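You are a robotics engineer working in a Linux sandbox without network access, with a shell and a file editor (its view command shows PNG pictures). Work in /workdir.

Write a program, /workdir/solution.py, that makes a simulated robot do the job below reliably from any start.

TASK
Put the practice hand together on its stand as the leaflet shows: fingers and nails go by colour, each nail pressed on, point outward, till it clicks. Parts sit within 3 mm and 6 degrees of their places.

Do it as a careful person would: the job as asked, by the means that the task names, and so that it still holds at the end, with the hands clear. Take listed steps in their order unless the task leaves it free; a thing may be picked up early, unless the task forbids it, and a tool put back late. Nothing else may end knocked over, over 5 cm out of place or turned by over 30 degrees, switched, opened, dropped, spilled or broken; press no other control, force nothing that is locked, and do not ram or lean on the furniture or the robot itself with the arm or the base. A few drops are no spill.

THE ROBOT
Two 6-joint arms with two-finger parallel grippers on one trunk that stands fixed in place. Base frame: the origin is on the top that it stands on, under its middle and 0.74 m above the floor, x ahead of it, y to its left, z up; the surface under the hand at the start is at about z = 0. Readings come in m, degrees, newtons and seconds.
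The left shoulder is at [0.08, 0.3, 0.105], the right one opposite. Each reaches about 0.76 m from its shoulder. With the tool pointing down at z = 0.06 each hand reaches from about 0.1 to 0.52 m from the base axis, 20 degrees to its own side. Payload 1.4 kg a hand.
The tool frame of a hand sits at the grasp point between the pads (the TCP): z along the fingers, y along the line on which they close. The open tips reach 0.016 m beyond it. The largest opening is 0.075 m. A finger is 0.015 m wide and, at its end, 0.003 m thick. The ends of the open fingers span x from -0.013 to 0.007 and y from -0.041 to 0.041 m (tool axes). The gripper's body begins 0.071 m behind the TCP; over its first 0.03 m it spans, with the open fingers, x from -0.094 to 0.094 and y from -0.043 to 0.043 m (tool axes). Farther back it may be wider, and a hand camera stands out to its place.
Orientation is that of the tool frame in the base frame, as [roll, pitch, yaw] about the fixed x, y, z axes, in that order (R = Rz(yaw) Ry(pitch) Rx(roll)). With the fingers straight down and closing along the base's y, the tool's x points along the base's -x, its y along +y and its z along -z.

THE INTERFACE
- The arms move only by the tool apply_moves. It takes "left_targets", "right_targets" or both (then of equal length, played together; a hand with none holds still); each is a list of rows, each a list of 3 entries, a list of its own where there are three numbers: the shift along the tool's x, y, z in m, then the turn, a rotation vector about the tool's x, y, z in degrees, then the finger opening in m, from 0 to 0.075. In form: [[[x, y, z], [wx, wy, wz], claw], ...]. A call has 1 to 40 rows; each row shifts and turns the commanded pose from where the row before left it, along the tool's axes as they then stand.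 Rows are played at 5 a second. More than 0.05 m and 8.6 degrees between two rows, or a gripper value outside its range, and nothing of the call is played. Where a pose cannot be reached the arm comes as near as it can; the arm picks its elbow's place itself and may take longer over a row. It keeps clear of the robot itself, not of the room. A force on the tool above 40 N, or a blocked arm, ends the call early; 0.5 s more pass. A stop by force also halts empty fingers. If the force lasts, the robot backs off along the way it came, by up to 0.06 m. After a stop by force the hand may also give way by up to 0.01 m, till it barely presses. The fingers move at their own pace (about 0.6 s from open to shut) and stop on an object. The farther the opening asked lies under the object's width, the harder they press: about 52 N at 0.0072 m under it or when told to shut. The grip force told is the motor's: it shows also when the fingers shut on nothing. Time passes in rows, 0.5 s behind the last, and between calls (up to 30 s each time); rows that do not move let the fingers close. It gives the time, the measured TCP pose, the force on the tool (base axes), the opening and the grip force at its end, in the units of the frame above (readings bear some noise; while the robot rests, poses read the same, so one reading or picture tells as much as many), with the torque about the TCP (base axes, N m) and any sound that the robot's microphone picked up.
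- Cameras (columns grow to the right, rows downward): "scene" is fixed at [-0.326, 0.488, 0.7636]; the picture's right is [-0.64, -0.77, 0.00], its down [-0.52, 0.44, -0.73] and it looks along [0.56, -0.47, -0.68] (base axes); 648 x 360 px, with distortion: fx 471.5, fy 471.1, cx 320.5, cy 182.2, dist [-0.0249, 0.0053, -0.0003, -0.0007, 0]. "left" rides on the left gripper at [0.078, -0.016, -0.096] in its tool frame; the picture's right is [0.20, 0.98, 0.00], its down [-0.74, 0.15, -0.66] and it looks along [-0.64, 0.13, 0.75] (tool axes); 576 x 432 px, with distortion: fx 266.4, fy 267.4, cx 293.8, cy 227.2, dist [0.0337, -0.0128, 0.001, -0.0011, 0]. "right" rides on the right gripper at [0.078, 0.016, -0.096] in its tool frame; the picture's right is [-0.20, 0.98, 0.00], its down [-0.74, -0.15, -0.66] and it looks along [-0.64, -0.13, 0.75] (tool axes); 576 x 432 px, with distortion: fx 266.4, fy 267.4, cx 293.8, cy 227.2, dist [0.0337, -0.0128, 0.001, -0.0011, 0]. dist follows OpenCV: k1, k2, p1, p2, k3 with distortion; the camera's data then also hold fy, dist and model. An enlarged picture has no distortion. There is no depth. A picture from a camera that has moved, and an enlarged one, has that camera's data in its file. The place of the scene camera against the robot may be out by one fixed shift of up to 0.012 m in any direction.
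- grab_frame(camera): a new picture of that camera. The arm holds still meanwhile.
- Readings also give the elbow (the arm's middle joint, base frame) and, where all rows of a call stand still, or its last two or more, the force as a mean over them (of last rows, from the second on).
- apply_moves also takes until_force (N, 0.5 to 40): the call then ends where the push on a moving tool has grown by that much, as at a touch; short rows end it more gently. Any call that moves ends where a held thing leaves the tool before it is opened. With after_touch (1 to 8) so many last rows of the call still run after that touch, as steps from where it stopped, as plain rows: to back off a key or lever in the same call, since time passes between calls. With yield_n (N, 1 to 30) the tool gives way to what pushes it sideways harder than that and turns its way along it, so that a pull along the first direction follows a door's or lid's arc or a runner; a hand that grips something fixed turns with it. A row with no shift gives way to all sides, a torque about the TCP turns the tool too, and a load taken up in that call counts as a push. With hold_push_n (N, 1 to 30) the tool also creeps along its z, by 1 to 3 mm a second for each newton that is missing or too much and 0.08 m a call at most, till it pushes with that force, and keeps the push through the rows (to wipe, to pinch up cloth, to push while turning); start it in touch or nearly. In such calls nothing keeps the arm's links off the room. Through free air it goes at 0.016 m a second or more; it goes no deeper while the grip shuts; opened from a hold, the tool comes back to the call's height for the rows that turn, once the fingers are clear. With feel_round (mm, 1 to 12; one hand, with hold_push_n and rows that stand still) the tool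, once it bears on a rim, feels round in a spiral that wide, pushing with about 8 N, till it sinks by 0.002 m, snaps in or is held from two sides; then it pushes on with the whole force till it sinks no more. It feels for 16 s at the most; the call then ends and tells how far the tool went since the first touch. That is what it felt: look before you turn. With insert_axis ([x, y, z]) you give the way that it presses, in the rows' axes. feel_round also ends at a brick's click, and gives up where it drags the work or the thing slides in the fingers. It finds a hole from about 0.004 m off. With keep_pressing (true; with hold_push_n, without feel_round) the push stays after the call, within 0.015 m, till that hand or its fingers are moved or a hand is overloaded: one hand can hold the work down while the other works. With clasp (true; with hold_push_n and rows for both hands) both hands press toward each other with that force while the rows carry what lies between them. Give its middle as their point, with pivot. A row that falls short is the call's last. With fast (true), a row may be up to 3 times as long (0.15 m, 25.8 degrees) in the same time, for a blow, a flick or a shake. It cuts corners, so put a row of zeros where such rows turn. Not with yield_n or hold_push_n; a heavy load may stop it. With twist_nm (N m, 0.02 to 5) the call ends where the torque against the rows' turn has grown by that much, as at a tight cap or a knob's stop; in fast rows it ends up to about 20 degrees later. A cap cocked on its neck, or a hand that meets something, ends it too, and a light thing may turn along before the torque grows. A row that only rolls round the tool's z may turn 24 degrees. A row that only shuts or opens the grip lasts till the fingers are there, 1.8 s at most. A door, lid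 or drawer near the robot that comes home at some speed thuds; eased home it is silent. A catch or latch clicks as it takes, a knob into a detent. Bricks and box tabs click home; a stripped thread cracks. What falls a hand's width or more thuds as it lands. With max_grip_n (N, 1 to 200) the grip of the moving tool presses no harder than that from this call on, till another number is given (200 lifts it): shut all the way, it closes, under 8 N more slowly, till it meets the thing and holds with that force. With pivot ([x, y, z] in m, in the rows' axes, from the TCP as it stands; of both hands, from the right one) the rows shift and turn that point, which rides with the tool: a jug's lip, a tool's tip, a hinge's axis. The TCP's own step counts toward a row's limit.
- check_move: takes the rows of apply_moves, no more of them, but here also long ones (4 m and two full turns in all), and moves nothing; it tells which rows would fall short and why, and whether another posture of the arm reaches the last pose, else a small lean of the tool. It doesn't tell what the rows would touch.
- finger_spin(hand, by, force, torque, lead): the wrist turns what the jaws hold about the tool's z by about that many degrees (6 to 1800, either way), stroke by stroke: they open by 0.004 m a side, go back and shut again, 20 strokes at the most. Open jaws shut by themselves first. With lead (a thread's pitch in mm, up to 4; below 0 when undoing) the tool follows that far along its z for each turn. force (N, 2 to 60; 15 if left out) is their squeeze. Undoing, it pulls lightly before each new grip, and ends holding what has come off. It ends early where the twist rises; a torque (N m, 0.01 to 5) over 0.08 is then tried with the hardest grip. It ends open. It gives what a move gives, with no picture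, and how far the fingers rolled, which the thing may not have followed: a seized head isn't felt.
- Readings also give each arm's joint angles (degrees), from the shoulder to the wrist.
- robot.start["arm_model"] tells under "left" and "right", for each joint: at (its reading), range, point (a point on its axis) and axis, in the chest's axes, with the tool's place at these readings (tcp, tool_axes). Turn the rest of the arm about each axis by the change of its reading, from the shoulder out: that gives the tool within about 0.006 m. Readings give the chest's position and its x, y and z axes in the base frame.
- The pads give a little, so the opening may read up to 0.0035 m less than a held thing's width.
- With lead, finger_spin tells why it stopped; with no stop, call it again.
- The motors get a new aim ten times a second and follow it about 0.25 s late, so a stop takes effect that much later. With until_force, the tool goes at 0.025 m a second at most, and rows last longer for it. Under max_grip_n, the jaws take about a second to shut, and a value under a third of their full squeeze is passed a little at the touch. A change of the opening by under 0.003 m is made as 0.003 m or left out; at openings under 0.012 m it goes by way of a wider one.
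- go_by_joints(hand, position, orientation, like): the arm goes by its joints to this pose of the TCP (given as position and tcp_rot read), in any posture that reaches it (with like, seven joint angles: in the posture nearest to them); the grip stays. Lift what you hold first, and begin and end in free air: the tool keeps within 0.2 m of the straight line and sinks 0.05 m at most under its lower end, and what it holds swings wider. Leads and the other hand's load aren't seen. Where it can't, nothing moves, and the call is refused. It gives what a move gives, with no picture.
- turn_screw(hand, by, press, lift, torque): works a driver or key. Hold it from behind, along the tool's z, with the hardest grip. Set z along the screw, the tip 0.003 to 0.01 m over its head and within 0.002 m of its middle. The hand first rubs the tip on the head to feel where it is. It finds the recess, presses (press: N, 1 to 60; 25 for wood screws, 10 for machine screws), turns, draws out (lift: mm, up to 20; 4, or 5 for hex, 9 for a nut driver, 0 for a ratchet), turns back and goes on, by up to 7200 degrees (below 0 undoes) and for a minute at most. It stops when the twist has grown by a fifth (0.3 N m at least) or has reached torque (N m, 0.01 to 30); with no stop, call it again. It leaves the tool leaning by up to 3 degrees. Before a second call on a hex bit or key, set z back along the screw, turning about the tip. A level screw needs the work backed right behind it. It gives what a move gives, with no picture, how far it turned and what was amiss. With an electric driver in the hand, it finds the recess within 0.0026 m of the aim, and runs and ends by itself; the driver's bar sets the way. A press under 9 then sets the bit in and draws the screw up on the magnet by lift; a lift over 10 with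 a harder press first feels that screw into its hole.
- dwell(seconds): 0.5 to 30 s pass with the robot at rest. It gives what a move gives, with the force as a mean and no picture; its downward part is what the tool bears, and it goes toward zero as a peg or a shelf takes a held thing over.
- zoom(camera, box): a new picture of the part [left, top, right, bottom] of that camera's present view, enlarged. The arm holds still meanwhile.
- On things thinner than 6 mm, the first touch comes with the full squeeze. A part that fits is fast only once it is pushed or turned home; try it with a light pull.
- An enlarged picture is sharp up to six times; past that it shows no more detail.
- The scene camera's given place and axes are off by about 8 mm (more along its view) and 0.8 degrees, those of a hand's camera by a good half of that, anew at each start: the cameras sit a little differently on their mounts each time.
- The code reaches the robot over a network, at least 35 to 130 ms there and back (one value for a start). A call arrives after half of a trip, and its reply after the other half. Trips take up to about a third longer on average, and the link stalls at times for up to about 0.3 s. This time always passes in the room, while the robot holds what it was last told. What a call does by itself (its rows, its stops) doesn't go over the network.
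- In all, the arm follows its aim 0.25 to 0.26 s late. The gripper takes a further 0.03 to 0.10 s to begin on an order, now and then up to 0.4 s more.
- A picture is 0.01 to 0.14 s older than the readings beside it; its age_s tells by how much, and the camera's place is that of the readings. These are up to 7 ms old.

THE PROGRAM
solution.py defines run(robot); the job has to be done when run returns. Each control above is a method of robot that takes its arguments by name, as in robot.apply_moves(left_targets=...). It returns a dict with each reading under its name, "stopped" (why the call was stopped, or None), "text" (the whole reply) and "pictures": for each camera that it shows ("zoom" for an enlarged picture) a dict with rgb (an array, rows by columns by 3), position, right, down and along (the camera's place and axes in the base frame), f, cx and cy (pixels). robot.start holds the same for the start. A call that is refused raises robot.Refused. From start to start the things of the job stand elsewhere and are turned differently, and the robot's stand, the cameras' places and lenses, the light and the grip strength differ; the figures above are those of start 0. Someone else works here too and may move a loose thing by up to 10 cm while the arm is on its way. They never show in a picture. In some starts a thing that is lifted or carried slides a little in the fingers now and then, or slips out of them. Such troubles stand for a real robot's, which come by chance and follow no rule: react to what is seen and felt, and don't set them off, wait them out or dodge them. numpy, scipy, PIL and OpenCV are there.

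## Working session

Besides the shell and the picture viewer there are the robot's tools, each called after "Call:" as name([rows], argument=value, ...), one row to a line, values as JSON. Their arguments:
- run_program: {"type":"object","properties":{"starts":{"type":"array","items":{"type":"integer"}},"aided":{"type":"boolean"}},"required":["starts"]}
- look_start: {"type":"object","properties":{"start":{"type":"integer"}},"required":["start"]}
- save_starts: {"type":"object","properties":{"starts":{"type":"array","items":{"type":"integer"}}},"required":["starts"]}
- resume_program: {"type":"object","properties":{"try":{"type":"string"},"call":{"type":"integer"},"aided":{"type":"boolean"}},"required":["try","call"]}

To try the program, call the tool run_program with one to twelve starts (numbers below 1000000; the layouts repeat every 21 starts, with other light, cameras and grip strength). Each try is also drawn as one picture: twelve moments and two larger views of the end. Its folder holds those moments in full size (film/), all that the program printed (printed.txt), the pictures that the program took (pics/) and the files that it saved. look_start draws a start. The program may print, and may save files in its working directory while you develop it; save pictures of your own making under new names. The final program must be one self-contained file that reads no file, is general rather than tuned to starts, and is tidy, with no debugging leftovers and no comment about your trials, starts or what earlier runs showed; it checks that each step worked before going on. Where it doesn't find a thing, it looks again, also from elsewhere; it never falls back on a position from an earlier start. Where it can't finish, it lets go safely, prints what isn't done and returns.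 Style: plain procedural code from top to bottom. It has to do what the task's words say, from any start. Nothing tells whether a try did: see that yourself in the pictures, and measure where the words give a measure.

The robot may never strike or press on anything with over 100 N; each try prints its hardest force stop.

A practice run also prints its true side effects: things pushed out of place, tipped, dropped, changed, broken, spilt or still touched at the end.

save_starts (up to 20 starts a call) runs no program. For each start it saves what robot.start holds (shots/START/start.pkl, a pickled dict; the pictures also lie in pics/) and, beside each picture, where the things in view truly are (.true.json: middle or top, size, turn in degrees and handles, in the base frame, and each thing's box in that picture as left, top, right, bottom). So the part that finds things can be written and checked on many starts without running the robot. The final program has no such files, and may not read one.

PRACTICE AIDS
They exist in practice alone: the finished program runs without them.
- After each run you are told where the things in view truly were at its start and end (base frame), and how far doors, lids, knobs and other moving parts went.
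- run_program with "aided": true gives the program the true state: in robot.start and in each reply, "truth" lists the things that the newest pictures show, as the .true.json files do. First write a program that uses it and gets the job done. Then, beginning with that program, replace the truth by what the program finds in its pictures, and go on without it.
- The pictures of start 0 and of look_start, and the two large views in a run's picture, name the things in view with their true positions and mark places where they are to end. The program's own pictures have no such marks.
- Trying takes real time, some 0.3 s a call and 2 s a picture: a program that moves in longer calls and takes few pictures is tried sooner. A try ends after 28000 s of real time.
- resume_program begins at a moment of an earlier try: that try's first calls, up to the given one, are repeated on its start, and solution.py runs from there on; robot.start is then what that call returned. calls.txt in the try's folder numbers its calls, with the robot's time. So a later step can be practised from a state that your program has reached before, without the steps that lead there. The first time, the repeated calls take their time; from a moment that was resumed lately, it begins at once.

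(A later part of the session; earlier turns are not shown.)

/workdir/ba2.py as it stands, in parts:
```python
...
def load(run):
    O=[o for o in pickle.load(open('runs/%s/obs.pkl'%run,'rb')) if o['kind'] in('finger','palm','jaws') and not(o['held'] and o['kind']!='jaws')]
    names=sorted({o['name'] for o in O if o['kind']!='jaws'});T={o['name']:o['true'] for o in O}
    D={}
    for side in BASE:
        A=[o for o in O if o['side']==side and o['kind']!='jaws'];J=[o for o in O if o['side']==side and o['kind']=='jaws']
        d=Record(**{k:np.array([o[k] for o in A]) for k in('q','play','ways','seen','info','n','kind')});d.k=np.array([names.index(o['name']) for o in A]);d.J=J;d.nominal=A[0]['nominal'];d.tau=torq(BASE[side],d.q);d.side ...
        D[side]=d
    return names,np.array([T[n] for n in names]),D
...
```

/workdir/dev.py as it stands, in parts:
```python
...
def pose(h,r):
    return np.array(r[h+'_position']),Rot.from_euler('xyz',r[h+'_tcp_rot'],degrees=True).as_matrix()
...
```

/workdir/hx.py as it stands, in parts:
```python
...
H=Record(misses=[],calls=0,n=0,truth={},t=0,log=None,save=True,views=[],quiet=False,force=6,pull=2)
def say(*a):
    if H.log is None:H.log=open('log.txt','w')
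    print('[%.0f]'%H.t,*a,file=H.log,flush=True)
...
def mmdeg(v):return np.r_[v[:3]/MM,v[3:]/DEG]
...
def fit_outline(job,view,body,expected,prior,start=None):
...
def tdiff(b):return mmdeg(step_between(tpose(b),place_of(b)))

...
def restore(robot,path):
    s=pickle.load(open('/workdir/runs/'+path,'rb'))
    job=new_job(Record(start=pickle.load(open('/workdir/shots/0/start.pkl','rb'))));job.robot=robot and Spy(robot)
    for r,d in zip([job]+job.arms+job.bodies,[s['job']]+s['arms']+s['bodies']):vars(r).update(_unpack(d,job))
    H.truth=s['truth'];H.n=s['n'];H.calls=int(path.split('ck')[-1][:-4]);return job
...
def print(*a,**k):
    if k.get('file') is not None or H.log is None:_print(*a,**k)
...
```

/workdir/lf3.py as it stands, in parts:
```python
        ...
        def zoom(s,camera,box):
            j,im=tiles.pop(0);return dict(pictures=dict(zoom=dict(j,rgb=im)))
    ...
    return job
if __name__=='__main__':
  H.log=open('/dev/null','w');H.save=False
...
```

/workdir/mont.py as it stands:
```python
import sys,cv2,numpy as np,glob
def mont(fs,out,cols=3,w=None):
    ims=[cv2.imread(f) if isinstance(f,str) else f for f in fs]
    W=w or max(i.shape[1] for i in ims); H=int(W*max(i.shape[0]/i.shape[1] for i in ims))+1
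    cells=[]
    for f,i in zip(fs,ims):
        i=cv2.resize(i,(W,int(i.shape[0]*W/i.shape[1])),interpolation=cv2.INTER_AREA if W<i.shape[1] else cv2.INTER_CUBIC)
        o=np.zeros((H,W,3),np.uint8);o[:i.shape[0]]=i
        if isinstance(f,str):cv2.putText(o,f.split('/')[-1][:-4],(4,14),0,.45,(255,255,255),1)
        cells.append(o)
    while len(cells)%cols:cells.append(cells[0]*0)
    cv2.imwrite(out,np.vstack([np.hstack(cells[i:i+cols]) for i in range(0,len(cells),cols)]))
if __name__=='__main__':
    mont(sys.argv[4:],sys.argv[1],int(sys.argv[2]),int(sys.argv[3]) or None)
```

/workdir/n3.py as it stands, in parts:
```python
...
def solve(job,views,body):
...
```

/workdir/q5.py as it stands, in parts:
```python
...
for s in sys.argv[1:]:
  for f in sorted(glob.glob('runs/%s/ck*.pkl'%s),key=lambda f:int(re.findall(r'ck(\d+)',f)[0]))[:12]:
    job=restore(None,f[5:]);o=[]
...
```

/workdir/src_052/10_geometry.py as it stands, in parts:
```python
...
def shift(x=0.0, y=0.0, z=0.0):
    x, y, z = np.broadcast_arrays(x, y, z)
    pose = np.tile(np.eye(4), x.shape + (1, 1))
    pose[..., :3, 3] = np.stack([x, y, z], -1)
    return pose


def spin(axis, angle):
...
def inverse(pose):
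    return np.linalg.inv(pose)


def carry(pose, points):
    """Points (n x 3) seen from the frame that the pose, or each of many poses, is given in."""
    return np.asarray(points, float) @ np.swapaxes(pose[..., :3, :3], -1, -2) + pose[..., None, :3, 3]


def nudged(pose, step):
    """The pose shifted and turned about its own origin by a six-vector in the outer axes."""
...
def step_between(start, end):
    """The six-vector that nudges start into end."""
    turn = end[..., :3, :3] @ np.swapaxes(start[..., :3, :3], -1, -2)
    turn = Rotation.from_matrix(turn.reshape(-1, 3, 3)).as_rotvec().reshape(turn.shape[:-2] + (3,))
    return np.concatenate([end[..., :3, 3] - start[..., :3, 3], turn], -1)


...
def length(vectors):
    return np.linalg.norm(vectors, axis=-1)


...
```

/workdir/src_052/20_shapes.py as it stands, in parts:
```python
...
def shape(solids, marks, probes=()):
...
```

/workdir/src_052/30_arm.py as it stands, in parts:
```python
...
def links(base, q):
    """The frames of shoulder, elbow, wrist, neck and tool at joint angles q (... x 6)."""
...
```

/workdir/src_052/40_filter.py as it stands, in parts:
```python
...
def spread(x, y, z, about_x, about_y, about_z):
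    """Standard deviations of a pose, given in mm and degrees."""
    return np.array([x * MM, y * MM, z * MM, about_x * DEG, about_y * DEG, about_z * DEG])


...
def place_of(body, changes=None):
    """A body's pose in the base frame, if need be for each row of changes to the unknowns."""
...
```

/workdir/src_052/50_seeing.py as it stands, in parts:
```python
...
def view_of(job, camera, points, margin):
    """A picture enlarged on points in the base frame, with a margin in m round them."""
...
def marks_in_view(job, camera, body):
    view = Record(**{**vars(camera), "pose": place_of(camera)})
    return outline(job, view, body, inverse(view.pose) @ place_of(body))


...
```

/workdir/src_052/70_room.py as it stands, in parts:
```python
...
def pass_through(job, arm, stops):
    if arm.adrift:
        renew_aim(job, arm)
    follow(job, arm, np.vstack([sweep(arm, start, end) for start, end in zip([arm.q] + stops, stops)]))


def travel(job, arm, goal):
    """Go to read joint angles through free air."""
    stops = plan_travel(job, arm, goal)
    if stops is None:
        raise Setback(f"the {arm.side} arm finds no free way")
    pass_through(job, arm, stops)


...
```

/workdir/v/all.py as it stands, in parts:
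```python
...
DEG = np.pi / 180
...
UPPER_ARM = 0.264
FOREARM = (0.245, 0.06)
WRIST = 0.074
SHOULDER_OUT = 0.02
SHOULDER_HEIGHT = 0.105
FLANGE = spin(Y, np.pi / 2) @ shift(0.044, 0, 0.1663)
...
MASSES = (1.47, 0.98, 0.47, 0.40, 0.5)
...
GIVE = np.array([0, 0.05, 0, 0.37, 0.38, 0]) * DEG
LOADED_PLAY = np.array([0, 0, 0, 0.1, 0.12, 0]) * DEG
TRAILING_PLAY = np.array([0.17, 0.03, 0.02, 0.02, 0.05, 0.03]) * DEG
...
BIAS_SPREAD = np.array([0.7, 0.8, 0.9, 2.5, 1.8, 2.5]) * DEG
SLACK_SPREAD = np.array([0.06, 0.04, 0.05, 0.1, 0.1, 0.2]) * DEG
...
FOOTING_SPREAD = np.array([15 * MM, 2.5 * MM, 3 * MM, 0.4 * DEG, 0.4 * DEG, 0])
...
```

```bash
cd /workdir && cat > ba7.py <<'E'
from hx import *
import builtins;pr=builtins.print
from scipy.optimize import least_squares
def torques(base,q):
    shoulder, elbow, wrist, neck, tool = links(base, q)
    places = [pose[..., :3, 3] for pose in (shoulder, elbow, wrist, neck)]
    middles = [(places[0] + places[1]) / 2, (places[1] + places[2]) / 2, 0.2 * places[2] + 0.8 * places[3],
               places[3] + 0.01 * tool[..., :3, Z], places[3] + 0.08 * tool[..., :3, Z]]
    axes = [shoulder[..., :3, Y]] * 3 + [-neck[..., :3, Z]]
    T = np.zeros(np.shape(q))
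    for joint, (place, axis) in enumerate(zip(places, axes)):
        lever = sum(mass * (middle - place) for mass, middle in zip(MASSES[joint:], middles[joint:]))
        T[..., joint + 1] = (np.cross(lever, (0, 0, -9.81)) * axis).sum(-1)
    return T
def load(run,side):
    O=[o for o in pickle.load(open('runs/%s/obs.pkl'%run,'rb')) if o['side']==side and not o['held'] and o['kind'] in('finger','palm') and o['true'] is not None]
    keys=[(o['name'],)+tuple(o['true'][:2,3].round(3)) for o in O];U=sorted(set(keys))
    D=Record(q=np.array([o['q'] for o in O]),play=np.array([o['play'] for o in O]),seen=np.array([o['seen'] for o in O]),info=np.array([o['info'] for o in O]),
      idx=np.array([U.index(k) for k in keys]),true=np.array([O[keys.index(u)]['true'] for u in U]),mount=O[-1]['mount'],base=shift(.06,.3 if side=='left' else -.3,SHOULDER_HEIGHT),lag=np.array([o['aim']-o['q'] for o in O]),t=np.array([o['t'] for o in O]))
    D.T=torques(D.base,D.q);return D
EXTRA={'give':(6,np.array([1e-6,.1,.15,.4,.4,1e-6])*DEG),'lplay':(6,np.array([1e-6,1e-6,.2,.3,.3,1e-6])*DEG),'tplay':(6,np.array([.2,.2,.2,.2,.2,.2])*DEG),
 'gain':(6,np.full(6,.01)),'curve':(6,np.full(6,.01)),'links':(30,np.tile(spread(1.5,1.5,1.5,.5,.5,.5),5)),'tool':(6,spread(3,3,3,2,2,2))}
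def model(D,P,dq=0):
    e=P['bias']+(GIVE+P.get('give',0))*D.T+(LOADED_PLAY+P.get('lplay',0))*np.tanh(D.T/.05)+(TRAILING_PLAY+P.get('tplay',0))*D.play+P.get('gain',0)*(D.q-D.q.mean(0))+P.get('curve',0)*(D.q-D.q.mean(0))**2+dq
    q=(D.q+e).T;N=nudged(np.eye(4),P.get('links',np.zeros(30)).reshape(5,6))
    T=nudged(D.base,P['foot'])@spin(Z,q[0])@N[0]@shift(SHOULDER_OUT)@spin(Y,q[1])@N[1]@shift(z=UPPER_ARM)@spin(Y,q[2]-np.pi/2)@N[2]@shift(FOREARM[0],0,FOREARM[1])@spin(Y,q[3])@N[3]@shift(WRIST)@spin(Z,-q[4])@N[4]@spin(X,q[5])@FLANGE
    cam=T@nudged(np.eye(4),P.get('tool',np.zeros(6)))@nudged(D.mount,P['mount'])
    return inverse(cam)@nudged(D.true,P['obj'].reshape(-1,6))[D.idx]
def fit(D,extras):
    S={'bias':BIAS_SPREAD,'foot':FOOTING_SPREAD+1e-6,'mount':spread(.5,.5,.7,.2,.2,.2),'obj':np.tile(spread(1.5,1.5,.3,.3,.5,1),len(D.true))};S.update({k:EXTRA[k][1] for k in extras})
    sig=np.concatenate(list(S.values()));cut=np.cumsum([len(v) for v in S.values()])[:-1]
    un=lambda x:dict(zip(S,np.split(x*sig,cut)))
    P=un(np.zeros(len(sig)));E0=model(D,P);J=np.stack([step_between(E0,model(D,P,1e-6*np.eye(6)[j]))/1e-6 for j in range(6)],-1)
    C=(J*SLACK_SPREAD**2)@J.swapaxes(1,2)+np.linalg.inv(D.info+1e-3*np.eye(6));W=np.linalg.inv(np.linalg.cholesky(C))
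    res=lambda x:np.einsum('nij,nj->ni',W,step_between(model(D,un(x)),D.seen))
    r=least_squares(lambda x:np.r_[res(x).ravel(),x],np.zeros(len(sig)),loss='soft_l1',f_scale=2,max_nfev=30)
    P=un(r.x);d=step_between(model(D,P),D.seen)
    dq=np.einsum('j,nij,ni->nj',SLACK_SPREAD**2,J,np.linalg.solve(C,d[...,None])[...,0])
    return Record(P=P,chi=length(res(r.x)),lat=length(d[:,:2])*1000,dq=dq,d=d)
if __name__=='__main__':
  for s in sys.argv[1:]:
    for side in('left','right'):
        D=load('053_start'+s,side);o='%s %s n%d '%(s,side[0],len(D.q))
        for ex in([],['give'],['lplay'],['tplay'],['gain'],['gain','curve'],['links'],['tool'],['give','lplay','tplay']):
            f=fit(D,ex);o+=' %s %.1f/%.1f'%('+'.join(ex),np.sqrt(np.mean(f.chi**2)),np.sqrt(np.mean(f.lat**2)))
        pr(o);pr('     bias',(f.P['bias']/DEG).round(1),*[k+str(((f.P[k]+b)/DEG).round(2).tolist()) for k,b in(('give',GIVE),('lplay',LOADED_PLAY),('tplay',TRAILING_PLAY))])
E
time python3 ba7.py 490 492 510 505 520 506 | tr -d ,
```

```text
490 l n68   1.6/1.6 give 1.5/1.6 lplay 1.6/1.7 tplay 1.6/1.7 gain 1.5/1.7 gain+curve 1.4/1.6 links 1.5/1.7 tool 1.6/1.6 give+lplay+tplay 1.5/1.6
     bias [ 0.3  0.  -0.6 -1.8  0.9 -0.9] give[0.0 0.04 0.1 0.38 0.1 -0.0] lplay[0.0 -0.0 -0.03 0.03 0.12 -0.0] tplay[0.18 0.03 0.03 0.04 0.06 0.07]
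490 r n50   1.5/2.3 give 1.5/2.3 lplay 1.4/2.4 tplay 1.4/2.3 gain 1.4/2.3 gain+curve 1.4/2.4 links 1.4/2.3 tool 1.5/2.3 give+lplay+tplay 1.3/2.3
     bias [ 0.2  0.2  0.3  4.2  2.2 -0.4] give[0.0 0.04 0.07 0.23 0.38 -0.0] lplay[-0.0 0.0 0.01 0.1 -0.01 0.0] tplay[0.16 0.08 0.04 0.09 0.14 0.03]
492 l n63   8.0/2.6 give 8.0/2.6 lplay 8.0/2.6 tplay 8.0/2.6 gain 8.0/2.6 gain+curve 8.0/2.6 links 8.0/2.6 tool 8.0/2.6 give+lplay+tplay 7.9/2.6
     bias [-0.5  0.1  0.3 -0.5 -1.7 -2.8] give[-0.0 0.03 -0.0 0.27 0.48 0.0] lplay[0.0 -0.0 0.01 0.14 0.09 -0.0] tplay[0.18 0.04 0.01 0.03 0.07 0.08]
492 r n70   35.5/24.0 give 35.4/23.9 lplay 35.5/24.0 tplay 35.3/23.7 gain 35.7/24.3 gain+curve 35.8/24.6 links 35.6/24.3 tool 35.6/24.2 give+lplay+tplay 35.4/23.9
     bias [ 0.9  0.5 -0.5  0.3  2.  -0.3] give[0.0 0.04 0.05 0.41 0.36 0.0] lplay[-0.0 -0.0 -0.02 0.06 0.09 0.0] tplay[0.17 0.02 -0.01 0.01 0.07 0.11]
510 l n70   1.2/2.8 give 1.2/2.8 lplay 1.2/2.8 tplay 1.2/2.8 gain 1.2/2.7 gain+curve 1.2/2.7 links 1.2/2.8 tool 1.2/2.8 give+lplay+tplay 1.2/2.8
     bias [-0.3 -0.3  0.1 -2.7 -1.3  0.7] give[0.0 0.04 0.0 0.44 0.13 -0.0] lplay[0.0 -0.0 0.0 0.03 0.12 -0.0] tplay[0.19 0.01 0.01 0.02 0.06 0.13]
510 r n68   1.2/1.7 give 1.2/1.7 lplay 1.2/1.7 tplay 1.2/1.7 gain 1.2/1.7 gain+curve 1.2/1.7 links 1.1/1.7 tool 1.2/1.7 give+lplay+tplay 1.1/1.7
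     bias [ 0.5  0.  -0.4  1.   1.3 -2.5] give[-0.0 0.05 0.09 0.21 0.3 0.0] lplay[-0.0 0.0 -0.02 0.1 0.09 -0.0] tplay[0.2 0.04 0.0 0.01 0.05 0.03]
505 l n58   1.3/2.3 give 1.3/2.3 lplay 1.3/2.3 tplay 1.3/2.3 gain 1.3/2.3 gain+curve 1.2/2.3 links 1.3/2.3 tool 1.3/2.3 give+lplay+tplay 1.3/2.3
     bias [-0.6 -0.1 -0.3 -2.4 -2.2 -0.1] give[0.0 0.04 0.02 0.45 0.06 0.0] lplay[-0.0 -0.0 -0.01 0.05 0.09 0.0] tplay[0.16 0.04 0.06 0.03 0.03 0.06]
505 r n56   1.2/1.8 give 1.2/1.8 lplay 1.2/1.8 tplay 1.2/1.8 gain 1.2/1.8 gain+curve 1.2/1.8 links 1.2/1.8 tool 1.2/1.8 give+lplay+tplay 1.2/1.8
     bias [-0.2  0.2 -0.2  1.2 -1.1 -1.6] give[0.0 0.02 0.05 0.23 0.31 0.0] lplay[-0.0 0.0 -0.01 0.13 0.05 0.0] tplay[0.18 0.02 0.02 0.01 0.06 0.05]
520 l n50   1.3/3.1 give 1.3/3.1 lplay 1.3/3.1 tplay 1.3/3.1 gain 1.3/3.1 gain+curve 1.3/3.1 links 1.3/3.1 tool 1.3/3.1 give+lplay+tplay 1.3/3.1
     bias [ 0.3  0.3  0.4  1.2  1.4 -1.4] give[-0.0 0.04 0.04 0.23 0.28 -0.0] lplay[-0.0 -0.0 0.02 0.11 0.06 0.0] tplay[0.17 0.02 0.02 0.06 0.08 0.09]
520 r n49   1.4/3.1 give 1.4/3.1 lplay 1.3/3.1 tplay 1.3/3.1 gain 1.4/3.1 gain+curve 1.3/3.1 links 1.3/3.1 tool 1.4/3.1 give+lplay+tplay 1.3/3.1
     bias [ 0.   0.3  0.1 -2.2 -0.1  0.9] give[0.0 0.04 0.0 0.35 0.4 -0.0] lplay[-0.0 0.0 0.01 0.02 0.12 0.0] tplay[0.17 0.07 0.05 0.03 0.01 0.05]
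506 l n61   1.2/1.3 give 1.2/1.3 lplay 1.2/1.3 tplay 1.2/1.3 gain 1.2/1.3 gain+curve 1.1/1.3 links 1.1/1.2 tool 1.2/1.3 give+lplay+tplay 1.2/1.3
     bias [-0.1  0.2  0.6  1.1 -0.3 -0.7] give[-0.0 0.05 0.01 0.38 0.4 0.0] lplay[0.0 -0.0 0.03 0.1 0.1 0.0] tplay[0.15 0.02 0.0 0.03 0.02 0.04]
506 r n68   1.2/2.0 give 1.2/2.0 lplay 1.2/2.0 tplay 1.2/2.0 gain 1.2/2.0 gain+curve 1.2/2.0 links 1.1/2.0 tool 1.2/2.0 give+lplay+tplay 1.2/2.0
     bias [-0.2  0.3 -0.2  1.  -0.4  1.3] give[-0.0 0.03 0.05 0.25 0.38 -0.0] lplay[-0.0 -0.0 -0.01 0.08 0.11 -0.0] tplay[0.18 0.02 0.0 0.02 0.04 0.02]
real	0m31.539s
user	1m1.847s
sys	0m0.180s
```

```bash
cd /workdir && grep -a "fit " runs/053_start490/log.txt | awk '{m=substr($6,2)+0; s=substr($8,2)+0; if ($5=="palm"){m=substr($6,2)+0;s=substr($8,2)+0} else {m=substr($7,2)+0;s=substr($9,2)+0}; if(m<0.6||s>3.5)print}' | cut -c1-100 | head -20; python3 - <<'E'
import numpy as np
np.set_printoptions(precision=1,suppress=True,linewidth=200)
M=np.load('/workdir/runs/052_start490/misses.npy')
for a,b in((470,478),(516,532),(1398,1419),(2250,2269),(2500,2513)):
    for m in M[(M[:,-1]>=a)&(M[:,-1]<=b)]: print('%.0f'%m[-1],np.degrees(m[25:31]),'miss',m[1:4]*1000,'lag',np.degrees(m[31:37]-m[37:43]))
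    print()
E
```

```text
[442] fit 79 right green finger m0.04 n4 s1.7 [-3.5 -0.7 -1.  -0.2  0.2  0.4]
[450] fit 80 right green finger m0.00 n0 s0.0 [ 0.  0.  0. -0. -0.  0.]
[466] fit 82 right green finger m0.00 n0 s0.0 [-0.  0.  0.  0.  0.  0.]
[490] fit 87 right green finger m0.04 n4 s0.2 [ 0.2 -0.1 -0.3 -0.   0.  -0. ]
[497] fit 89 right green finger m0.00 n0 s0.0 [ 0.  0.  0.  0. -0.  0.]
[504] fit 90 right green finger m0.00 n0 s0.0 [ 0.  0.  0.  0. -0.  0.]
[509] fit 91 right green finger m0.00 n0 s0.0 [0. 0. 0. 0. 0. 0.]
[527] fit 95 right green finger m0.00 n0 s0.0 [ 0.  0.  0.  0. -0. -0.]
[538] fit 96 right green finger m0.00 n0 s0.0 [0. 0. 0. 0. 0. 0.]
[558] fit 99 right green finger m0.06 n5 s1.7 [-3.2 -1.6 -2.2 -0.4  0.2  0.3]
[595] fit 107 right green finger m0.00 n0 s0.0 [ 0.  0.  0.  0. -0.  0.]
[610] fit 109 right green finger m0.00 n0 s0.0 [ 0.  0.  0.  0.  0. -0.]
[612] fit 110 right green finger m0.00 n0 s0.0 [0. 0. 0. 0. 0. 0.]
[624] fit 112 right green finger m0.00 n0 s0.0 [ 0.  0.  0.  0.  0. -0.]
[631] fit 114 right green finger m0.00 n0 s2.0 [-1.8  1.6  3.5  0.5 -0.1  0.3]
[639] fit 115 right green finger m0.00 n0 s0.0 [ 0.  0.  0. -0. -0. -0.]
[658] fit 119 right green finger m0.00 n0 s1.6 [ 2.   2.4  3.   0.5 -0.2 -0.2]
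473 [ 41.   47.9  44.2  78.6 -10.3 -69.8] miss [ 0.4 -1.5  2.3] lag [ 0.3  0.5 -0.3  0.3 -0.1  0.2]
475 [ 39.9  50.6  38.1  82.1 -10.5 -70.6] miss [-1.   0.9  1.7] lag [-0.1  0.8 -1.   0.8 -0.   0.2]
476 [ 39.7  48.4  47.9  74.5 -10.5 -70.7] miss [-2.7  0.4 -4. ] lag [-0.2 -1.4  0.  -0.3 -0.   0.2]
477 [ 40.   47.2  50.9  72.2 -10.6 -70.4] miss [0.4 0.9 4.6] lag [-0.1 -0.8  0.2 -0.2  0.1 -0.1]
478 [ 40.1  47.4  50.7  72.1 -10.5 -70.4] miss [ 1.7  1.9 -2. ] lag [-0.2  0.1  0.4 -0.1 -0.1  0.1]

520 [ 40.6  50.2  39.9  70.8  -3.5 -52.4] miss [0.3 2.5 2.5] lag [-0.2 -0.7  2.1 -1.1 -0.2 -0.3]
522 [ 40.2  52.3  34.8  73.7  -3.5 -52.8] miss [1.1 0.7 3.5] lag [-0.1 -0.2  1.3 -0.6  0.2 -0.1]
523 [ 40.1  49.5  45.8  65.5  -3.4 -52.8] miss [ 1.3 -0.8 -0.7] lag [ 0.1 -1.5  0.7 -0.6  0.3  0.1]
525 [ 40.6  47.6  50.2  62.6  -3.4 -52.7] miss [0.4 0.1 0.1] lag [ 0.2 -1.   0.  -0.1  0.2 -0.4]
525 [ 40.6  47.4  50.5  62.1  -3.9 -52.5] miss [1.1 0.3 1. ] lag [ 0.2 -0.6  0.2 -0.2 -0.1 -0.1]
526 [ 40.5  47.4  50.2  62.3  -4.1 -52.5] miss [-0.  -1.  -0.4] lag [ 0.3 -0.5  0.1  0.1  0.3  0.1]
527 [ 40.4  47.4  50.4  62.3  -4.1 -52.8] miss [ 0.5  1.  -0.6] lag [ 0.2 -0.6  0.  -0.  -0.   0.2]
528 [ 40.5  47.5  50.4  62.2  -4.1 -52.8] miss [-1.4  0.4  1.6] lag [ 0.2 -0.5  0.4 -0.2 -0.   0. ]
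529 [ 40.5  47.7  50.   62.5  -4.1 -52.6] miss [1.7 0.  0.9] lag [0.3 0.3 0.  0.2 0.2 0. ]
530 [ 40.5  47.4  50.4  62.2  -4.  -52.7] miss [-0.7 -0.  -0.5] lag [ 0.2 -0.5  0.1  0.2  0.1 -0.1]
531 [ 40.5  47.5  50.3  62.3  -4.  -52.7] miss [2.  1.3 5.4] lag [ 0.3 -0.4  1.1 -0.6  0.   0.1]

1398 [ 37.   37.9  70.5  54.8 -28.7 -72.7] miss [1.7 0.3 1.1] lag [ 0.1  1.1 -1.2  1.  -0.5  0. ]
1399 [ 36.9  37.5  70.9  54.4 -28.7 -72.7] miss [ 0.3 -0.6  1. ] lag [ 0.1  0.4 -1.   0.8 -0.2  0.1]
1400 [ 36.9  37.7  70.7  54.6 -28.7 -72.7] miss [-0.2  0.2 -0.2] lag [-0.   1.1 -1.   0.5 -0.2  0.1]
1401 [ 37.   37.7  70.9  54.6 -28.7 -72.7] miss [0.3 0.3 0.4] lag [-0.   0.3 -0.7  0.9 -0.2 -0. ]
1402 [ 37.   37.7  70.7  54.7 -28.6 -72.7] miss [-0.8 -0.1 -1.8] lag [-0.   0.3 -1.   1.1 -0.2 -0. ]
1403 [ 37.1  37.8  71.   54.4 -28.6 -72.6] miss [1.3 0.2 1.7] lag [ 0.1  0.3 -0.7  0.5  0.3  0.1]
1404 [ 37.   37.8  70.7  54.7 -28.5 -72.7] miss [-1.3  0.  -0.6] lag [ 0.1  0.3 -0.7  0.9  0.4  0.1]
1404 [ 37.   37.8  70.8  54.6 -28.5 -72.7] miss [-1.  -0.3 -0.5] lag [ 0.   0.3 -0.7  0.3  0.1  0. ]
1405 [ 37.1  37.8  70.8  54.5 -28.3 -72.7] miss [1.2 0.4 0.3] lag [ 0.1  0.3 -0.6  0.5 -0.1  0.1]
1406 [ 37.1  37.8  70.7  54.6 -28.4 -72.7] miss [-0.5  0.1 -0.2] lag [-0.   0.3 -0.7  0.9 -0.1 -0.1]
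1410 [ 37.   37.5  68.   57.7 -28.5 -72.8] miss [-1.4 -1.2 -2.8] lag [-0.1 -0.6 -1.2  0.8 -0.2 -0.2]
1411 [ 36.9  37.3  71.2  54.4 -28.9 -73. ] miss [-0.4 -0.6 -0.1] lag [-0.1 -0.6 -0.3  0.  -0.3 -0. ]
1412 [ 36.9  37.6  71.   54.3 -28.8 -73. ] miss [-0.9 -0.1 -1.8] lag [-0.1  1.  -1.2  0.4  0.1 -0.1]
1413 [ 37.   37.4  71.4  53.9 -28.7 -72.9] miss [-0.2 -0.4  0.4] lag [-0.  -0.6 -1.   0.1 -0.3 -0. ]
1414 [ 36.9  37.4  71.4  54.  -28.7 -72.9] miss [ 1.3  0.1 -0.4] lag [ 0.   0.1 -1.1  0.4  0.3  0.1]
1415 [ 36.8  37.5  71.3  54.  -28.7 -73. ] miss [-1.8 -0.4 -0.6] lag [ 0.  -0.1 -1.2  0.5  0.3  0.1]
1416 [ 36.9  37.5  71.4  53.9 -28.7 -73. ] miss [2.1 0.6 0.4] lag [ 0.1 -0.2 -1.2  0.7  0.1 -0.1]
1416 [ 36.9  37.5  71.4  53.9 -28.6 -72.7] miss [0.7 1.  0.4] lag [ 0.  -0.1 -1.4  1.3 -0.3 -0.2]
1417 [ 36.9  37.4  71.5  53.8 -28.7 -72.6] miss [-0.8  0.9  0. ] lag [-0.1 -0.  -1.7  1.4 -0.1 -0.1]
1418 [ 37.   37.3  71.7  53.6 -28.7 -72.6] miss [ 0.5 -1.   0. ] lag [ 0.1  0.2 -1.8  1.  -0.2 -0. ]

2251 [ 65.7  18.4  98.8  55.6  -6.2 -50. ] miss [ 0.1 -2.8 -2.3] lag [ 0.2 -0.7 -0.7  0.4  0.1  0.1]
2255 [ 34.2  54.8  32.   64.6 -18.6 -38.5] miss [-0.2  2.2 -2.4] lag [-0.  -0.6  2.  -1.  -0.1  0.6]
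2258 [ 39.   38.2  54.1  75.1 -14.8 -79.7] miss [-1.6  0.9 -0.6] lag [ 0.2 -1.   0.3  0.2  0.3 -0.1]
2265 [ 17.8  32.2  56.9  68.3 -13.3  -0.5] miss [-0.8  1.5 -1.4] lag [-0.2 -1.1  0.4 -0.4  0.3  0.6]
2268 [22.  41.9 51.  78.5 -7.9 42.6] miss [ 1.3  0.4 -0.8] lag [ 0.3  0.   0.5 -0.1  0.4  0.6]

2503 [-23.   52.6  40.8  74.6   6.8 -99. ] miss [ 1.3  1.  -2.7] lag [-0.2  0.2  0.3 -0.4 -0.4 -0.3]
2506 [-24.3  39.8  58.8  60.8  13.8 -56.8] miss [1.4 0.1 1.3] lag [-0.2 -0.7  0.5 -0.7 -0.   0.3]
2510 [-17.6  30.4  78.4  60.3  34.9 -69.8] miss [ 1.3 -1.6 -1.4] lag [ 0.5 -0.8  0.3 -0.   0.5 -0.2]
2512 [-13.4  38.9  75.2  57.2  38.3 -71.1] miss [-0.3  0.1 -1. ] lag [ 0.4  1.2 -1.3  0.3  0.5 -0.1]
```

```bash
cd /workdir && ls runs/052_start490/pics | head -5; ls runs/052_start490/pics | wc -l; awk '$0 ~ / 5(1[6-9]|2[0-6])\./' runs/052_start490/calls.txt | cut -c1-100 | head -20; f=$(ls runs/052_start490/pics/*zoom*.json | sed -n 100p); cat $f
```

```text
000_left.json
000_left.png
000_right.json
000_right.png
000_scene.json
1890
326 520.3 s apply_moves
327 520.5 s zoom
328 521.9 s apply_moves
329 522.9 s apply_moves
330 523.1 s zoom
331 523.3 s zoom
332 524.6 s apply_moves
333 525.4 s apply_moves
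334 526.3 s apply_moves
{"position": [0.5123, 0.0927, 0.1455], "right": [0.6868, -0.7268, -0.0061], "down": [-0.5411, -0.517, 0.6632], "along": [-0.4852, -0.4522, -0.7484], "f": 1599.7, "cx": 352.4, "cy": 409.8, "age_s": 0.02}
```

```bash
cd /workdir && ls runs/052_start490/pics | sed -n 200,212p | tr '\n' ' '; cat > q6.py <<'E'
from hx import *
import builtins,json;pr=builtins.print
for s in sys.argv[1:]:
    R='runs/'+s;M=np.load(R+'/misses.npy');job=restore(None,sorted(glob.glob(R+'/ck*'))[0][5:])
    C={int(l.split()[0]):(float(l.split()[1]),l.split()[3]) for l in open(R+'/calls.txt') if l[0].isdigit()}
    out=[];ages=[]
    for f in sorted(glob.glob(R+'/pics/*zoom.json')):
        n=int(os.path.basename(f).split('_')[0]);P=json.load(open(f));ages.append(P.get('age_s',0))
        pr(f,n,P) if len(ages)==1 else 0
    pr(s,'age',np.percentile(ages,[0,50,90,100]))
E
python3 q6.py 052_start490 052_start519 2>&1 | cut -c1-300
```

```text
1159_zoom.png 115_zoom.json 115_zoom.png 1161_zoom.json 1161_zoom.png 1168_zoom.json 1168_zoom.png 1170_zoom.json 1170_zoom.png 1177_zoom.json 1177_zoom.png 1179_zoom.json 1179_zoom.png runs/052_start490/pics/005_zoom.json 5 {'position': [0.2164, 0.2815, 0.3457], 'right': [-0.1464, 0.9809, -0.1281], 'down': [0.1347, 0.1481, 0.9797], 'along': [0.98, 0.1261, -0.1539], 'f': 537.4, 'cx': 287.0, 'cy': 214.1, 'age_s': 0.037}
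052_start490 age [0.  0.  0.1 0.1]
runs/052_start519/pics/004_zoom.json 4 {'position': [0.2149, 0.2811, 0.3506], 'right': [-0.1502, 0.9806, -0.1264], 'down': [0.1449, 0.1483, 0.9783], 'along': [0.978, 0.1287, -0.1643], 'f': 537.4, 'cx': 287.0, 'cy': 214.1, 'age_s': 0.023}
052_start519 age [0.  0.  0.  0.1]
```

```bash
cd /workdir && cat > q6.py <<'E'
from hx import *
import builtins,json;pr=builtins.print
np.set_printoptions(precision=2)
for s in sys.argv[1:]:
    R='runs/'+s;M=np.load(R+'/misses.npy');job=restore(None,sorted(glob.glob(R+'/ck*'))[0][5:])
    C={int(l.split()[0]):(float(l.split()[1]),l.split()[3]) for l in open(R+'/calls.txt') if l[0].isdigit()}
    out=[]
    for f in sorted(glob.glob(R+'/pics/*zoom.json')):
        n=int(os.path.basename(f).split('_')[0]);P=json.load(open(f))
        if n not in C or C[n][1]!='zoom' or C[n-1][1]!='apply_moves':continue
        k=np.abs(M[:,-1]-C[n-1][0]).argmin()
        if abs(M[k,-1]-C[n-1][0])>.11:continue
        d=min(length((links(a.base,M[k,37:43])[-1]@a.camera.nominal)[:3,3]-P['position']) for a in job.arms)*1000
        out.append((C[n][0],d,P['age_s'],np.degrees(M[k,0])))
    out=np.array(sorted(out));pr(s,len(out),'moved',np.percentile(out[:,1],[50,75,90,97]),'age',np.percentile(out[:,2],[0,50,90,100]))
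    if '490' in s:pr(out[(out[:,0]>470)&(out[:,0]<530)|(out[:,0]>2250)&(out[:,0]<2270)])
E
python3 q6.py 052_start490 052_start519 052_start505 052_start475 2>&1 | cut -c1-300
```

```text
052_start490 173 moved [ 221.75  299.59  578.48 1223.01] age [0.01 0.04 0.05 0.11]
[[ 509.7   254.02    0.03    8.23]
 [ 520.5    31.98    0.04   95.22]
 [2251.4   288.29    0.03    4.86]
 [2255.4   348.05    0.02   70.02]
 [2268.3   224.09    0.04   43.16]]
052_start519 41 moved [194.02 276.55 328.89 377.62] age [0.02 0.03 0.04 0.09]
052_start505 114 moved [ 227.4   322.55  511.02 1052.12] age [0.01 0.03 0.04 0.05]
052_start475 81 moved [195.67 272.76 350.69 461.94] age [0.01 0.03 0.04 0.07]
```

```bash
cd /workdir && python3 - <<'E'
s=open('q6.py').read()
s=s.replace("""    for f in sorted(glob.glob(R+'/pics/*zoom.json')):
        n=int(os.path.basename(f).split('_')[0]);P=json.load(open(f))""","""    F=sorted(glob.glob(R+'/pics/*zoom.json'),key=lambda f:int(os.path.basename(f).split('_')[0]));N=[n for n in sorted(C) if C[n][1]=='zoom'];pr(len(F),len(N))
    for f,n in zip(F,N):
        P=json.load(open(f))""")
open('q6.py','w').write(s)
E
python3 q6.py 052_start490 052_start519 052_start505 052_start475 2>&1 | cut -c1-300
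```

```text
942 942
052_start490 540 moved [0.76 0.99 1.29 1.7 ] age [0.01 0.03 0.05 0.11]
[[ 473.      0.59    0.03   42.34]
 [ 475.8     1.06    0.03    9.28]
 [ 484.      1.27    0.04    0.49]
 [ 504.4     0.23    0.01   91.63]
 [ 508.4     0.16    0.04   24.27]
 [ 509.7     0.09    0.03    8.23]
 [ 515.9     0.33    0.02    6.31]
 [ 520.5     0.81    0.03   95.22]
 [ 523.1     0.92    0.03   12.51]
 [2251.4     1.11    0.04    4.86]
 [2255.4     0.89    0.05   70.02]
 [2258.7     1.17    0.04   40.87]
 [2264.9     0.26    0.05   78.72]
 [2268.3     0.26    0.04   43.16]]
282 282
052_start519 175 moved [0.62 0.84 1.06 1.18] age [0.02 0.03 0.04 0.1 ]
607 607
052_start505 359 moved [0.99 1.24 1.5  1.78] age [0.01 0.03 0.04 0.05]
462 462
052_start475 327 moved [0.55 0.73 0.94 1.36] age [0.01 0.03 0.04 0.07]
```

```bash
cd /workdir && cat > solution.py <<'E'
import sys; sys.path.insert(0,'/workdir')
import hx,traceback
from hx import *
def peek(job,arm,body,tag):
    view=view_of(job,arm.camera,carry(place_of(body),marks_in_view(job,arm.camera,body).points),.012)
    expected=inverse(place_of(arm.camera))@place_of(body)
    H.quiet=True;f=hx.fit_outline(job,view,body,expected,np.diag(spread(3,3,3,.5,.5,.5)**2));H.quiet=False
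    mid=carry(inverse(f.pose),[f.middle])[0]
    P=place_of(arm.camera)
    say(tag,(arm.q/DEG).round(1),'m%.2f'%f.match,'off',1000*(carry(P@f.pose,[mid])[0]-carry(P@expected,[mid])[0]),mmdeg(step_between(P@expected,P@f.pose))[3:],'play',arm.play)
def run(robot):
    try:
        job=restore(robot,'052_start490/ck314.pkl');arm=job.arms[1]
        A=np.array([40.6,50.2,39.9,70.8,-3.5,-52.4])*DEG;B=np.array([40.1,49.5,45.8,65.5,-3.4,-52.8])*DEG-[0,.03,0,0,0,0]
        arm.grip=.03
        for k in range(2):
            travel(job,arm,A);peek(job,arm,job.palm,'A')
            travel(job,arm,B);peek(job,arm,job.palm,'B')
        for j in range(6):
            for s in(1,-1):
                d=np.eye(6)[j]*s*3*DEG*(1 if j!=1 else .5)
                pass_through(job,arm,[A+d]);peek(job,arm,job.palm,'at %d %d'%(j,s))
                pass_through(job,arm,[A]);peek(job,arm,job.palm,'back %d %d'%(j,s))
    except Exception:hx.say('EXC',traceback.format_exc()[-1200:])
    hx.say('END calls',hx.H.calls,'cpu',hx.time.process_time())
E
```

```text
(no output)
```

Call:
resume_program(try="052_start490", call=314, aided=true)

```text
start 490: the program ran to its end; ended at 508 s after 10 calls; force stops 1, the hardest at 55 N; side effects: none; picture: runs/054_start490/film.png
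truly, at the start (base frame, m): hand stand middle [0.48, -0.054, 0.015], turned -1.0 degrees; practice palm middle [0.72, -0.03, 0.011], turned -162.0 degrees; red ball thumb middle [0.04, 0.078, 0.008], turned 95.0 degrees; yellow ball finger middle [0.289, 0.07, 0.008], turned 0.0 degrees; green ball finger middle [0.142, 0.179, 0.008], turned -53.0 degrees; blue ball finger middle [0.369, 0.141, 0.008], turned 115.0 degrees; purple ball finger middle [0.21, 0.059, 0.008], turned 169.0 degrees; red almond nail middle [0.293, 0.142, 0.006], turned -117.0 degrees; yellow almond nail middle [0.156, 0.01, 0.006], turned 57.0 degrees; green almond nail middle [0.339, 0.041, 0.006], turned -22.0 degrees; blue almond nail middle [0.238, -0.005, 0.006], turned 26.0 degrees; purple almond nail middle [0.174, -0.036, 0.005], turned -72.0 degrees; leaflet middle [0.59, -0.332, 0.133], turned 172.0 degrees; tip holder middle [0.217, -0.074, 0.01], turned -7.0 degrees
truly, at the end (base frame, m): hand stand middle [0.48, -0.054, 0.015], turned -1.0 degrees; practice palm middle [0.48, -0.097, 0.023], turned -1.0 degrees; red ball thumb middle [0.42, -0.076, 0.02], turned 61.0 degrees; yellow ball finger middle [0.444, -0.006, 0.02], turned 22.0 degrees; green ball finger middle [0.142, 0.179, 0.008], turned -53.0 degrees; blue ball finger middle [0.369, 0.141, 0.008], turned 115.0 degrees; purple ball finger middle [0.21, 0.059, 0.008], turned 169.0 degrees; red almond nail middle [0.293, 0.142, 0.006], turned -117.0 degrees; yellow almond nail middle [0.156, 0.01, 0.006], turned 57.0 degrees; green almond nail middle [0.339, 0.041, 0.006], turned -22.0 degrees; tip holder middle [0.217, -0.074, 0.01], turned -7.0 degrees; leaflet middle [0.59, -0.332, 0.133], turned 172.0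 degrees
```

```bash
cd /workdir && cat runs/054*/log.txt | sed 's/  */ /g' | cut -c1-170
```

```text
[502] TEXT stops so far: 1, the hardest at 55 N
[502] A [ 40.8 50.2 39.6 70.8 -3.8 -52.4] m0.97 off [ 3.2 -0.6 1. ] [-0. -0. 0.1] play [-1. -0.8 0.7 0.7 -1. -1. ]
[503] TEXT stops so far: 1, the hardest at 55 N
[503] B [ 40.4 48.3 45.6 65.9 -3.4 -52.6] m0.97 off [ 0.3 -0.1 0.4] [-0. -0.1 0.3] play [ 0.4 1. -1. 0.9 -1. -0. ]
[505] TEXT stops so far: 1, the hardest at 55 N
[505] A [ 40.7 49. 41.9 69.5 -3.5 -52.3] m0.97 off [ 1.9 -0. 0.1] [-0. -0. 0.2] play [-1. -0.6 0.8 -1. -0.6 -1. ]
[506] TEXT stops so far: 1, the hardest at 55 N
[506] B [ 40.2 47.6 46.2 65.5 -3.2 -52.8] m0.97 off [-0.4 0.1 0.3] [-0. -0.1 0.3] play [ 0.3 1. -1. 0.6 -1. 0.5]
[508] TEXT stops so far: 1, the hardest at 55 N
[508] EXC Traceback (most recent call last):
 File "solution.py", line 22, in run
 pass_through(job,arm,[A+d]);peek(job,arm,job.palm,'at %d %d'%(j,s))
 ~~~~^^^^^^^^^^^^^^^^^^^^^^^^^^^^^^^^^^^
 File "solution.py", line 8, in peek
 mid=carry(inverse(f.pose),[f.middle])[0]
 ^^^^^^
AttributeError: 'NoneType' object has no attribute 'pose'

[508] END calls 324 cpu 1.286741494
```

```bash
cd /workdir; cp release_2.py solution.py; grep -a "fit \|before\|pressed\|harder\|review" runs/052_start490/log.txt | awk -F'[][]' '($2>=1385 && $2<=1472)' | sed 's/  */ /g' | cut -c1-130; R=runs/052_start490; python3 mont.py v/a.png 3 500 $R/f207.jpg $R/f208.jpg $R/f210.jpg $R/f211.jpg $R/f213.jpg $R/f214.jpg
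```

```text
[1389] fit 204 right yellow nail m0.88 n45 s1.0 [ 0.1 0. 0.7 -3.4 1.6 -1.5]
[1393] fit 205 right yellow finger m1.00 n73 s4.0 [-5.4 -0.2 -0.3 -0.1 0.5 0.1]
[1396] fit 206 right yellow nail m0.84 n43 s0.4 [ 0.1 -0.4 0.2 -0.1 0.2 -0.2]
[1396] fit 207 right yellow finger m0.90 n64 s1.8 [-1.1 -0.9 -0.3 -0.1 0.1 -0.1]
[1400] fit 208 right yellow finger m0.82 n45 s2.0 [-0.6 -0.5 -0.7 -0.2 0.1 -0. ]
[1409] before [-1.3 -0.2 4.1 -0.2 0.6 -0.1] TRUE off [-1.9 -4.6 6.8 -0. ] tilt 1
[1410] fit 209 right yellow nail m0.85 n44 s0.5 [ 0.1 -0.5 0.3 -0.2 0.1 -0.1]
[1410] fit 210 right yellow finger m0.87 n61 s2.8 [-1. 0.2 0.4 0.1 0.1 0. ]
[1418] fit 211 right yellow finger m0.81 n42 s1.0 [-0.5 -0.2 -0.2 -0.1 0.1 0. ]
[1428] before [ 0.8 0.4 3.2 -0.1 0.6 -0.7] TRUE off [-0.3 -3.1 6.8 -0. ] tilt 1
[1436] pressed 0 0 False [-0.1 1.3 4.7 -0. 0.2 -0.6] TRUE off [-1.2 -2.7 7.8 -1. ] tilt 1
[1438] fit 212 right yellow nail m0.84 n43 s0.4 [ 0. -0.1 0. -1.1 -0.4 -0.2]
[1438] fit 213 right yellow finger m0.93 n65 s1.1 [-0.4 -0.2 0.2 0.2 0.1 0.2]
[1446] fit 214 right yellow finger m0.74 n29 s1.2 [-0.6 -0.2 -0.4 -0.1 0.1 -0. ]
[1450] before [-0.7 -0.6 3.8 -0.4 0.9 -0.2] TRUE off [-1.9 -4.6 6.8 -0. ] tilt 1
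[1459] pressed 0.7 0 False [-1.3 -1.4 3. -0.2 0.5 -0.2] TRUE off [-2.3 -5.5 6.8 -0. ] tilt 0
[1468] harder False [-1.9 -1.8 2.8 -0.1 0.2 -0.2] TRUE off [-1.4 -5.9 6.8 -0. ] tilt 1
[1471] fit 215 right yellow nail m1.00 n57 s1.0 [-0.3 -1.3 0.4 -0.1 -0.4 0.4]
[1471] review yellow nail [-1.8 -2.5 4.4 -0.3 -0.1 0.1] TRUE off [-1.4 -5.9 6.8 -0. ] tilt 0
```

View /workdir/v/a.png

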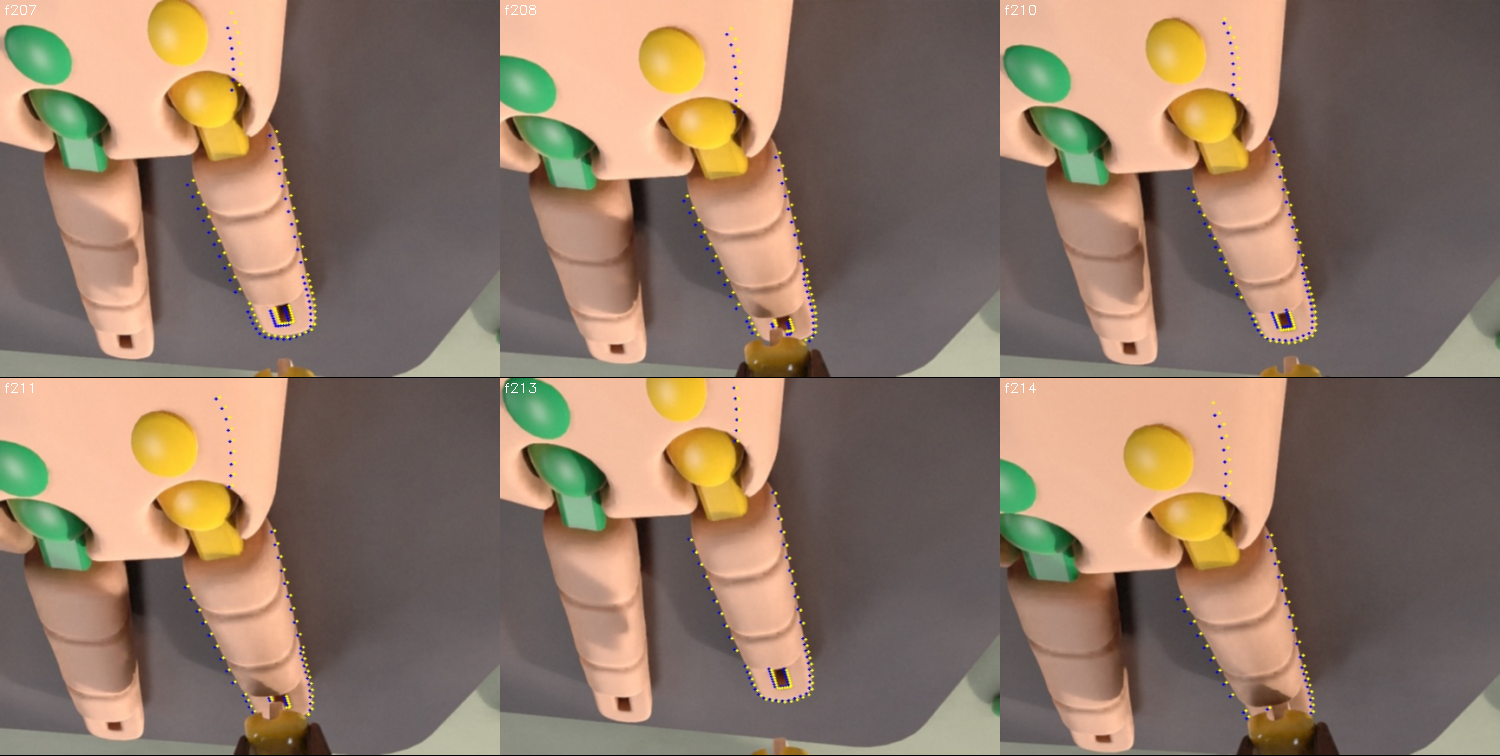

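```bash
cd /workdir && cat > q7.py <<'E'
from hx import *
import builtins,re;pr=builtins.print
for f in sorted(glob.glob('runs/%s/ck*.pkl'%sys.argv[1]),key=lambda f:int(re.findall(r'ck(\d+)',f)[0]))[1:int(sys.argv[2])]:
    job=restore(None,f[5:]);o='%d'%job.time
    for b in [job.stand,job.palm]+job.fingers[:4]:
        if b.pose is not None and (b.seated or b is job.stand):o+=' %s%s'%(b.name[:3],tdiff(b).round(1).tolist())
    pr(o.replace(',',''))
    b=job.fingers[1];pr('     sd',mmdeg(np.sqrt(np.diag(job.covariance)[b.slots])).round(2).tolist(),b.shape.corners[:,1].max())
E
python3 q7.py 052_start490 10
```

```text
394 sta[-1.2 1.4 -0.6 0.1 -0.0 0.9] pal[0.0 1.3 -0.6 0.1 0.0 0.5]
     sd [1.31, 1.1, 0.31, 0.17, 0.51, 0.21] 0.07719999999999999
445 sta[-0.6 1.3 -0.5 0.1 -0.0 0.8] pal[2.1 0.8 -0.6 0.2 0.0 -0.0] red[2.2 1.2 -0.0 0.2 0.3 0.1]
     sd [1.25, 1.06, 0.29, 0.17, 0.51, 0.2] 0.07719999999999999
499 sta[-0.5 1.3 -0.5 0.1 -0.0 0.8] pal[8.3 -2.0 -0.1 0.6 0.3 -0.2] red[2.4 1.2 0.0 0.2 0.3 0.2] yel[6.8 -1.8 1.1 0.6 0.3 -0.0]
     sd [1.45, 1.48, 0.63, 0.49, 0.61, 0.44] 0.07719999999999999
600 sta[-0.5 1.4 -0.5 0.1 -0.0 0.8] pal[-0.5 2.5 0.1 0.5 0.4 0.2] red[2.3 1.3 0.0 0.2 0.3 0.1] yel[6.9 -2.0 1.3 0.5 0.3 -0.0] gre[-0.2 2.8 1.2 0.7 0.5 -0.1]
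     sd [1.36, 1.37, 0.48, 0.33, 0.51, 0.43] 0.07719999999999999
659 sta[-0.6 1.5 -0.6 0.1 -0.0 0.8] pal[-0.2 1.0 -0.1 0.5 0.3 0.4] red[2.2 1.3 -0.0 0.2 0.3 0.1] yel[6.8 -1.8 1.0 0.5 0.3 0.0] gre[-0.3 2.3 1.0 0.6 0.4 -0.1] blu[0.2 0.7 0.8 0.6 0.2 0.0]
     sd [1.32, 1.34, 0.46, 0.32, 0.5, 0.43] 0.07719999999999999
1188 sta[-0.5 1.2 -0.6 0.1 -0.0 0.7] pal[12.9 -2.3 0.2 1.8 -1.0 -0.9] red[2.2 1.1 -0.0 0.2 0.3 0.1] yel[6.9 -2.1 1.1 0.5 0.3 -0.1] gre[-0.4 2.3 1.0 0.6 0.4 -0.1] blu[0.2 0.7 0.9 0.6 0.1 0.1]
     sd [1.13, 1.22, 0.44, 0.32, 0.5, 0.42] 0.07719999999999999
1361 sta[-0.8 1.1 -0.6 0.1 0.0 0.8] pal[13.2 -1.9 0.0 1.8 -1.0 -0.8] red[1.5 0.1 0.1 0.2 0.5 -1.5] yel[6.8 -2.3 1.0 0.5 0.3 -0.1] gre[-0.4 2.4 1.0 0.6 0.4 -0.1] blu[0.2 0.9 0.9 0.6 0.1 0.1]
     sd [1.12, 1.2, 0.44, 0.32, 0.5, 0.42] 0.07719999999999999
2047 sta[-0.2 0.9 -0.6 0.2 0.0 0.6] pal[5.6 1.6 -0.6 0.2 0.0 -0.6] red[1.4 1.0 -0.0 0.2 0.6 0.5] yel[0.1 2.2 0.2 0.4 0.4 0.4] gre[1.5 1.7 0.2 0.3 0.5 1.6] blu[1.0 0.7 0.2 0.5 0.2 1.1]
     sd [0.84, 0.88, 0.26, 0.26, 0.43, 0.35] 0.07719999999999999
2212 sta[-0.3 1.0 -0.5 0.2 0.0 0.6] pal[6.6 0.6 -0.6 0.3 0.0 -0.6] red[1.3 1.0 -0.0 0.2 0.6 0.5] yel[0.1 2.3 0.2 0.4 0.4 0.3] gre[0.7 2.2 0.2 0.4 0.6 0.6] blu[0.9 0.8 0.1 0.6 0.2 1.1]
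     sd [0.82, 0.87, 0.26, 0.26, 0.43, 0.35] 0.07719999999999999
```

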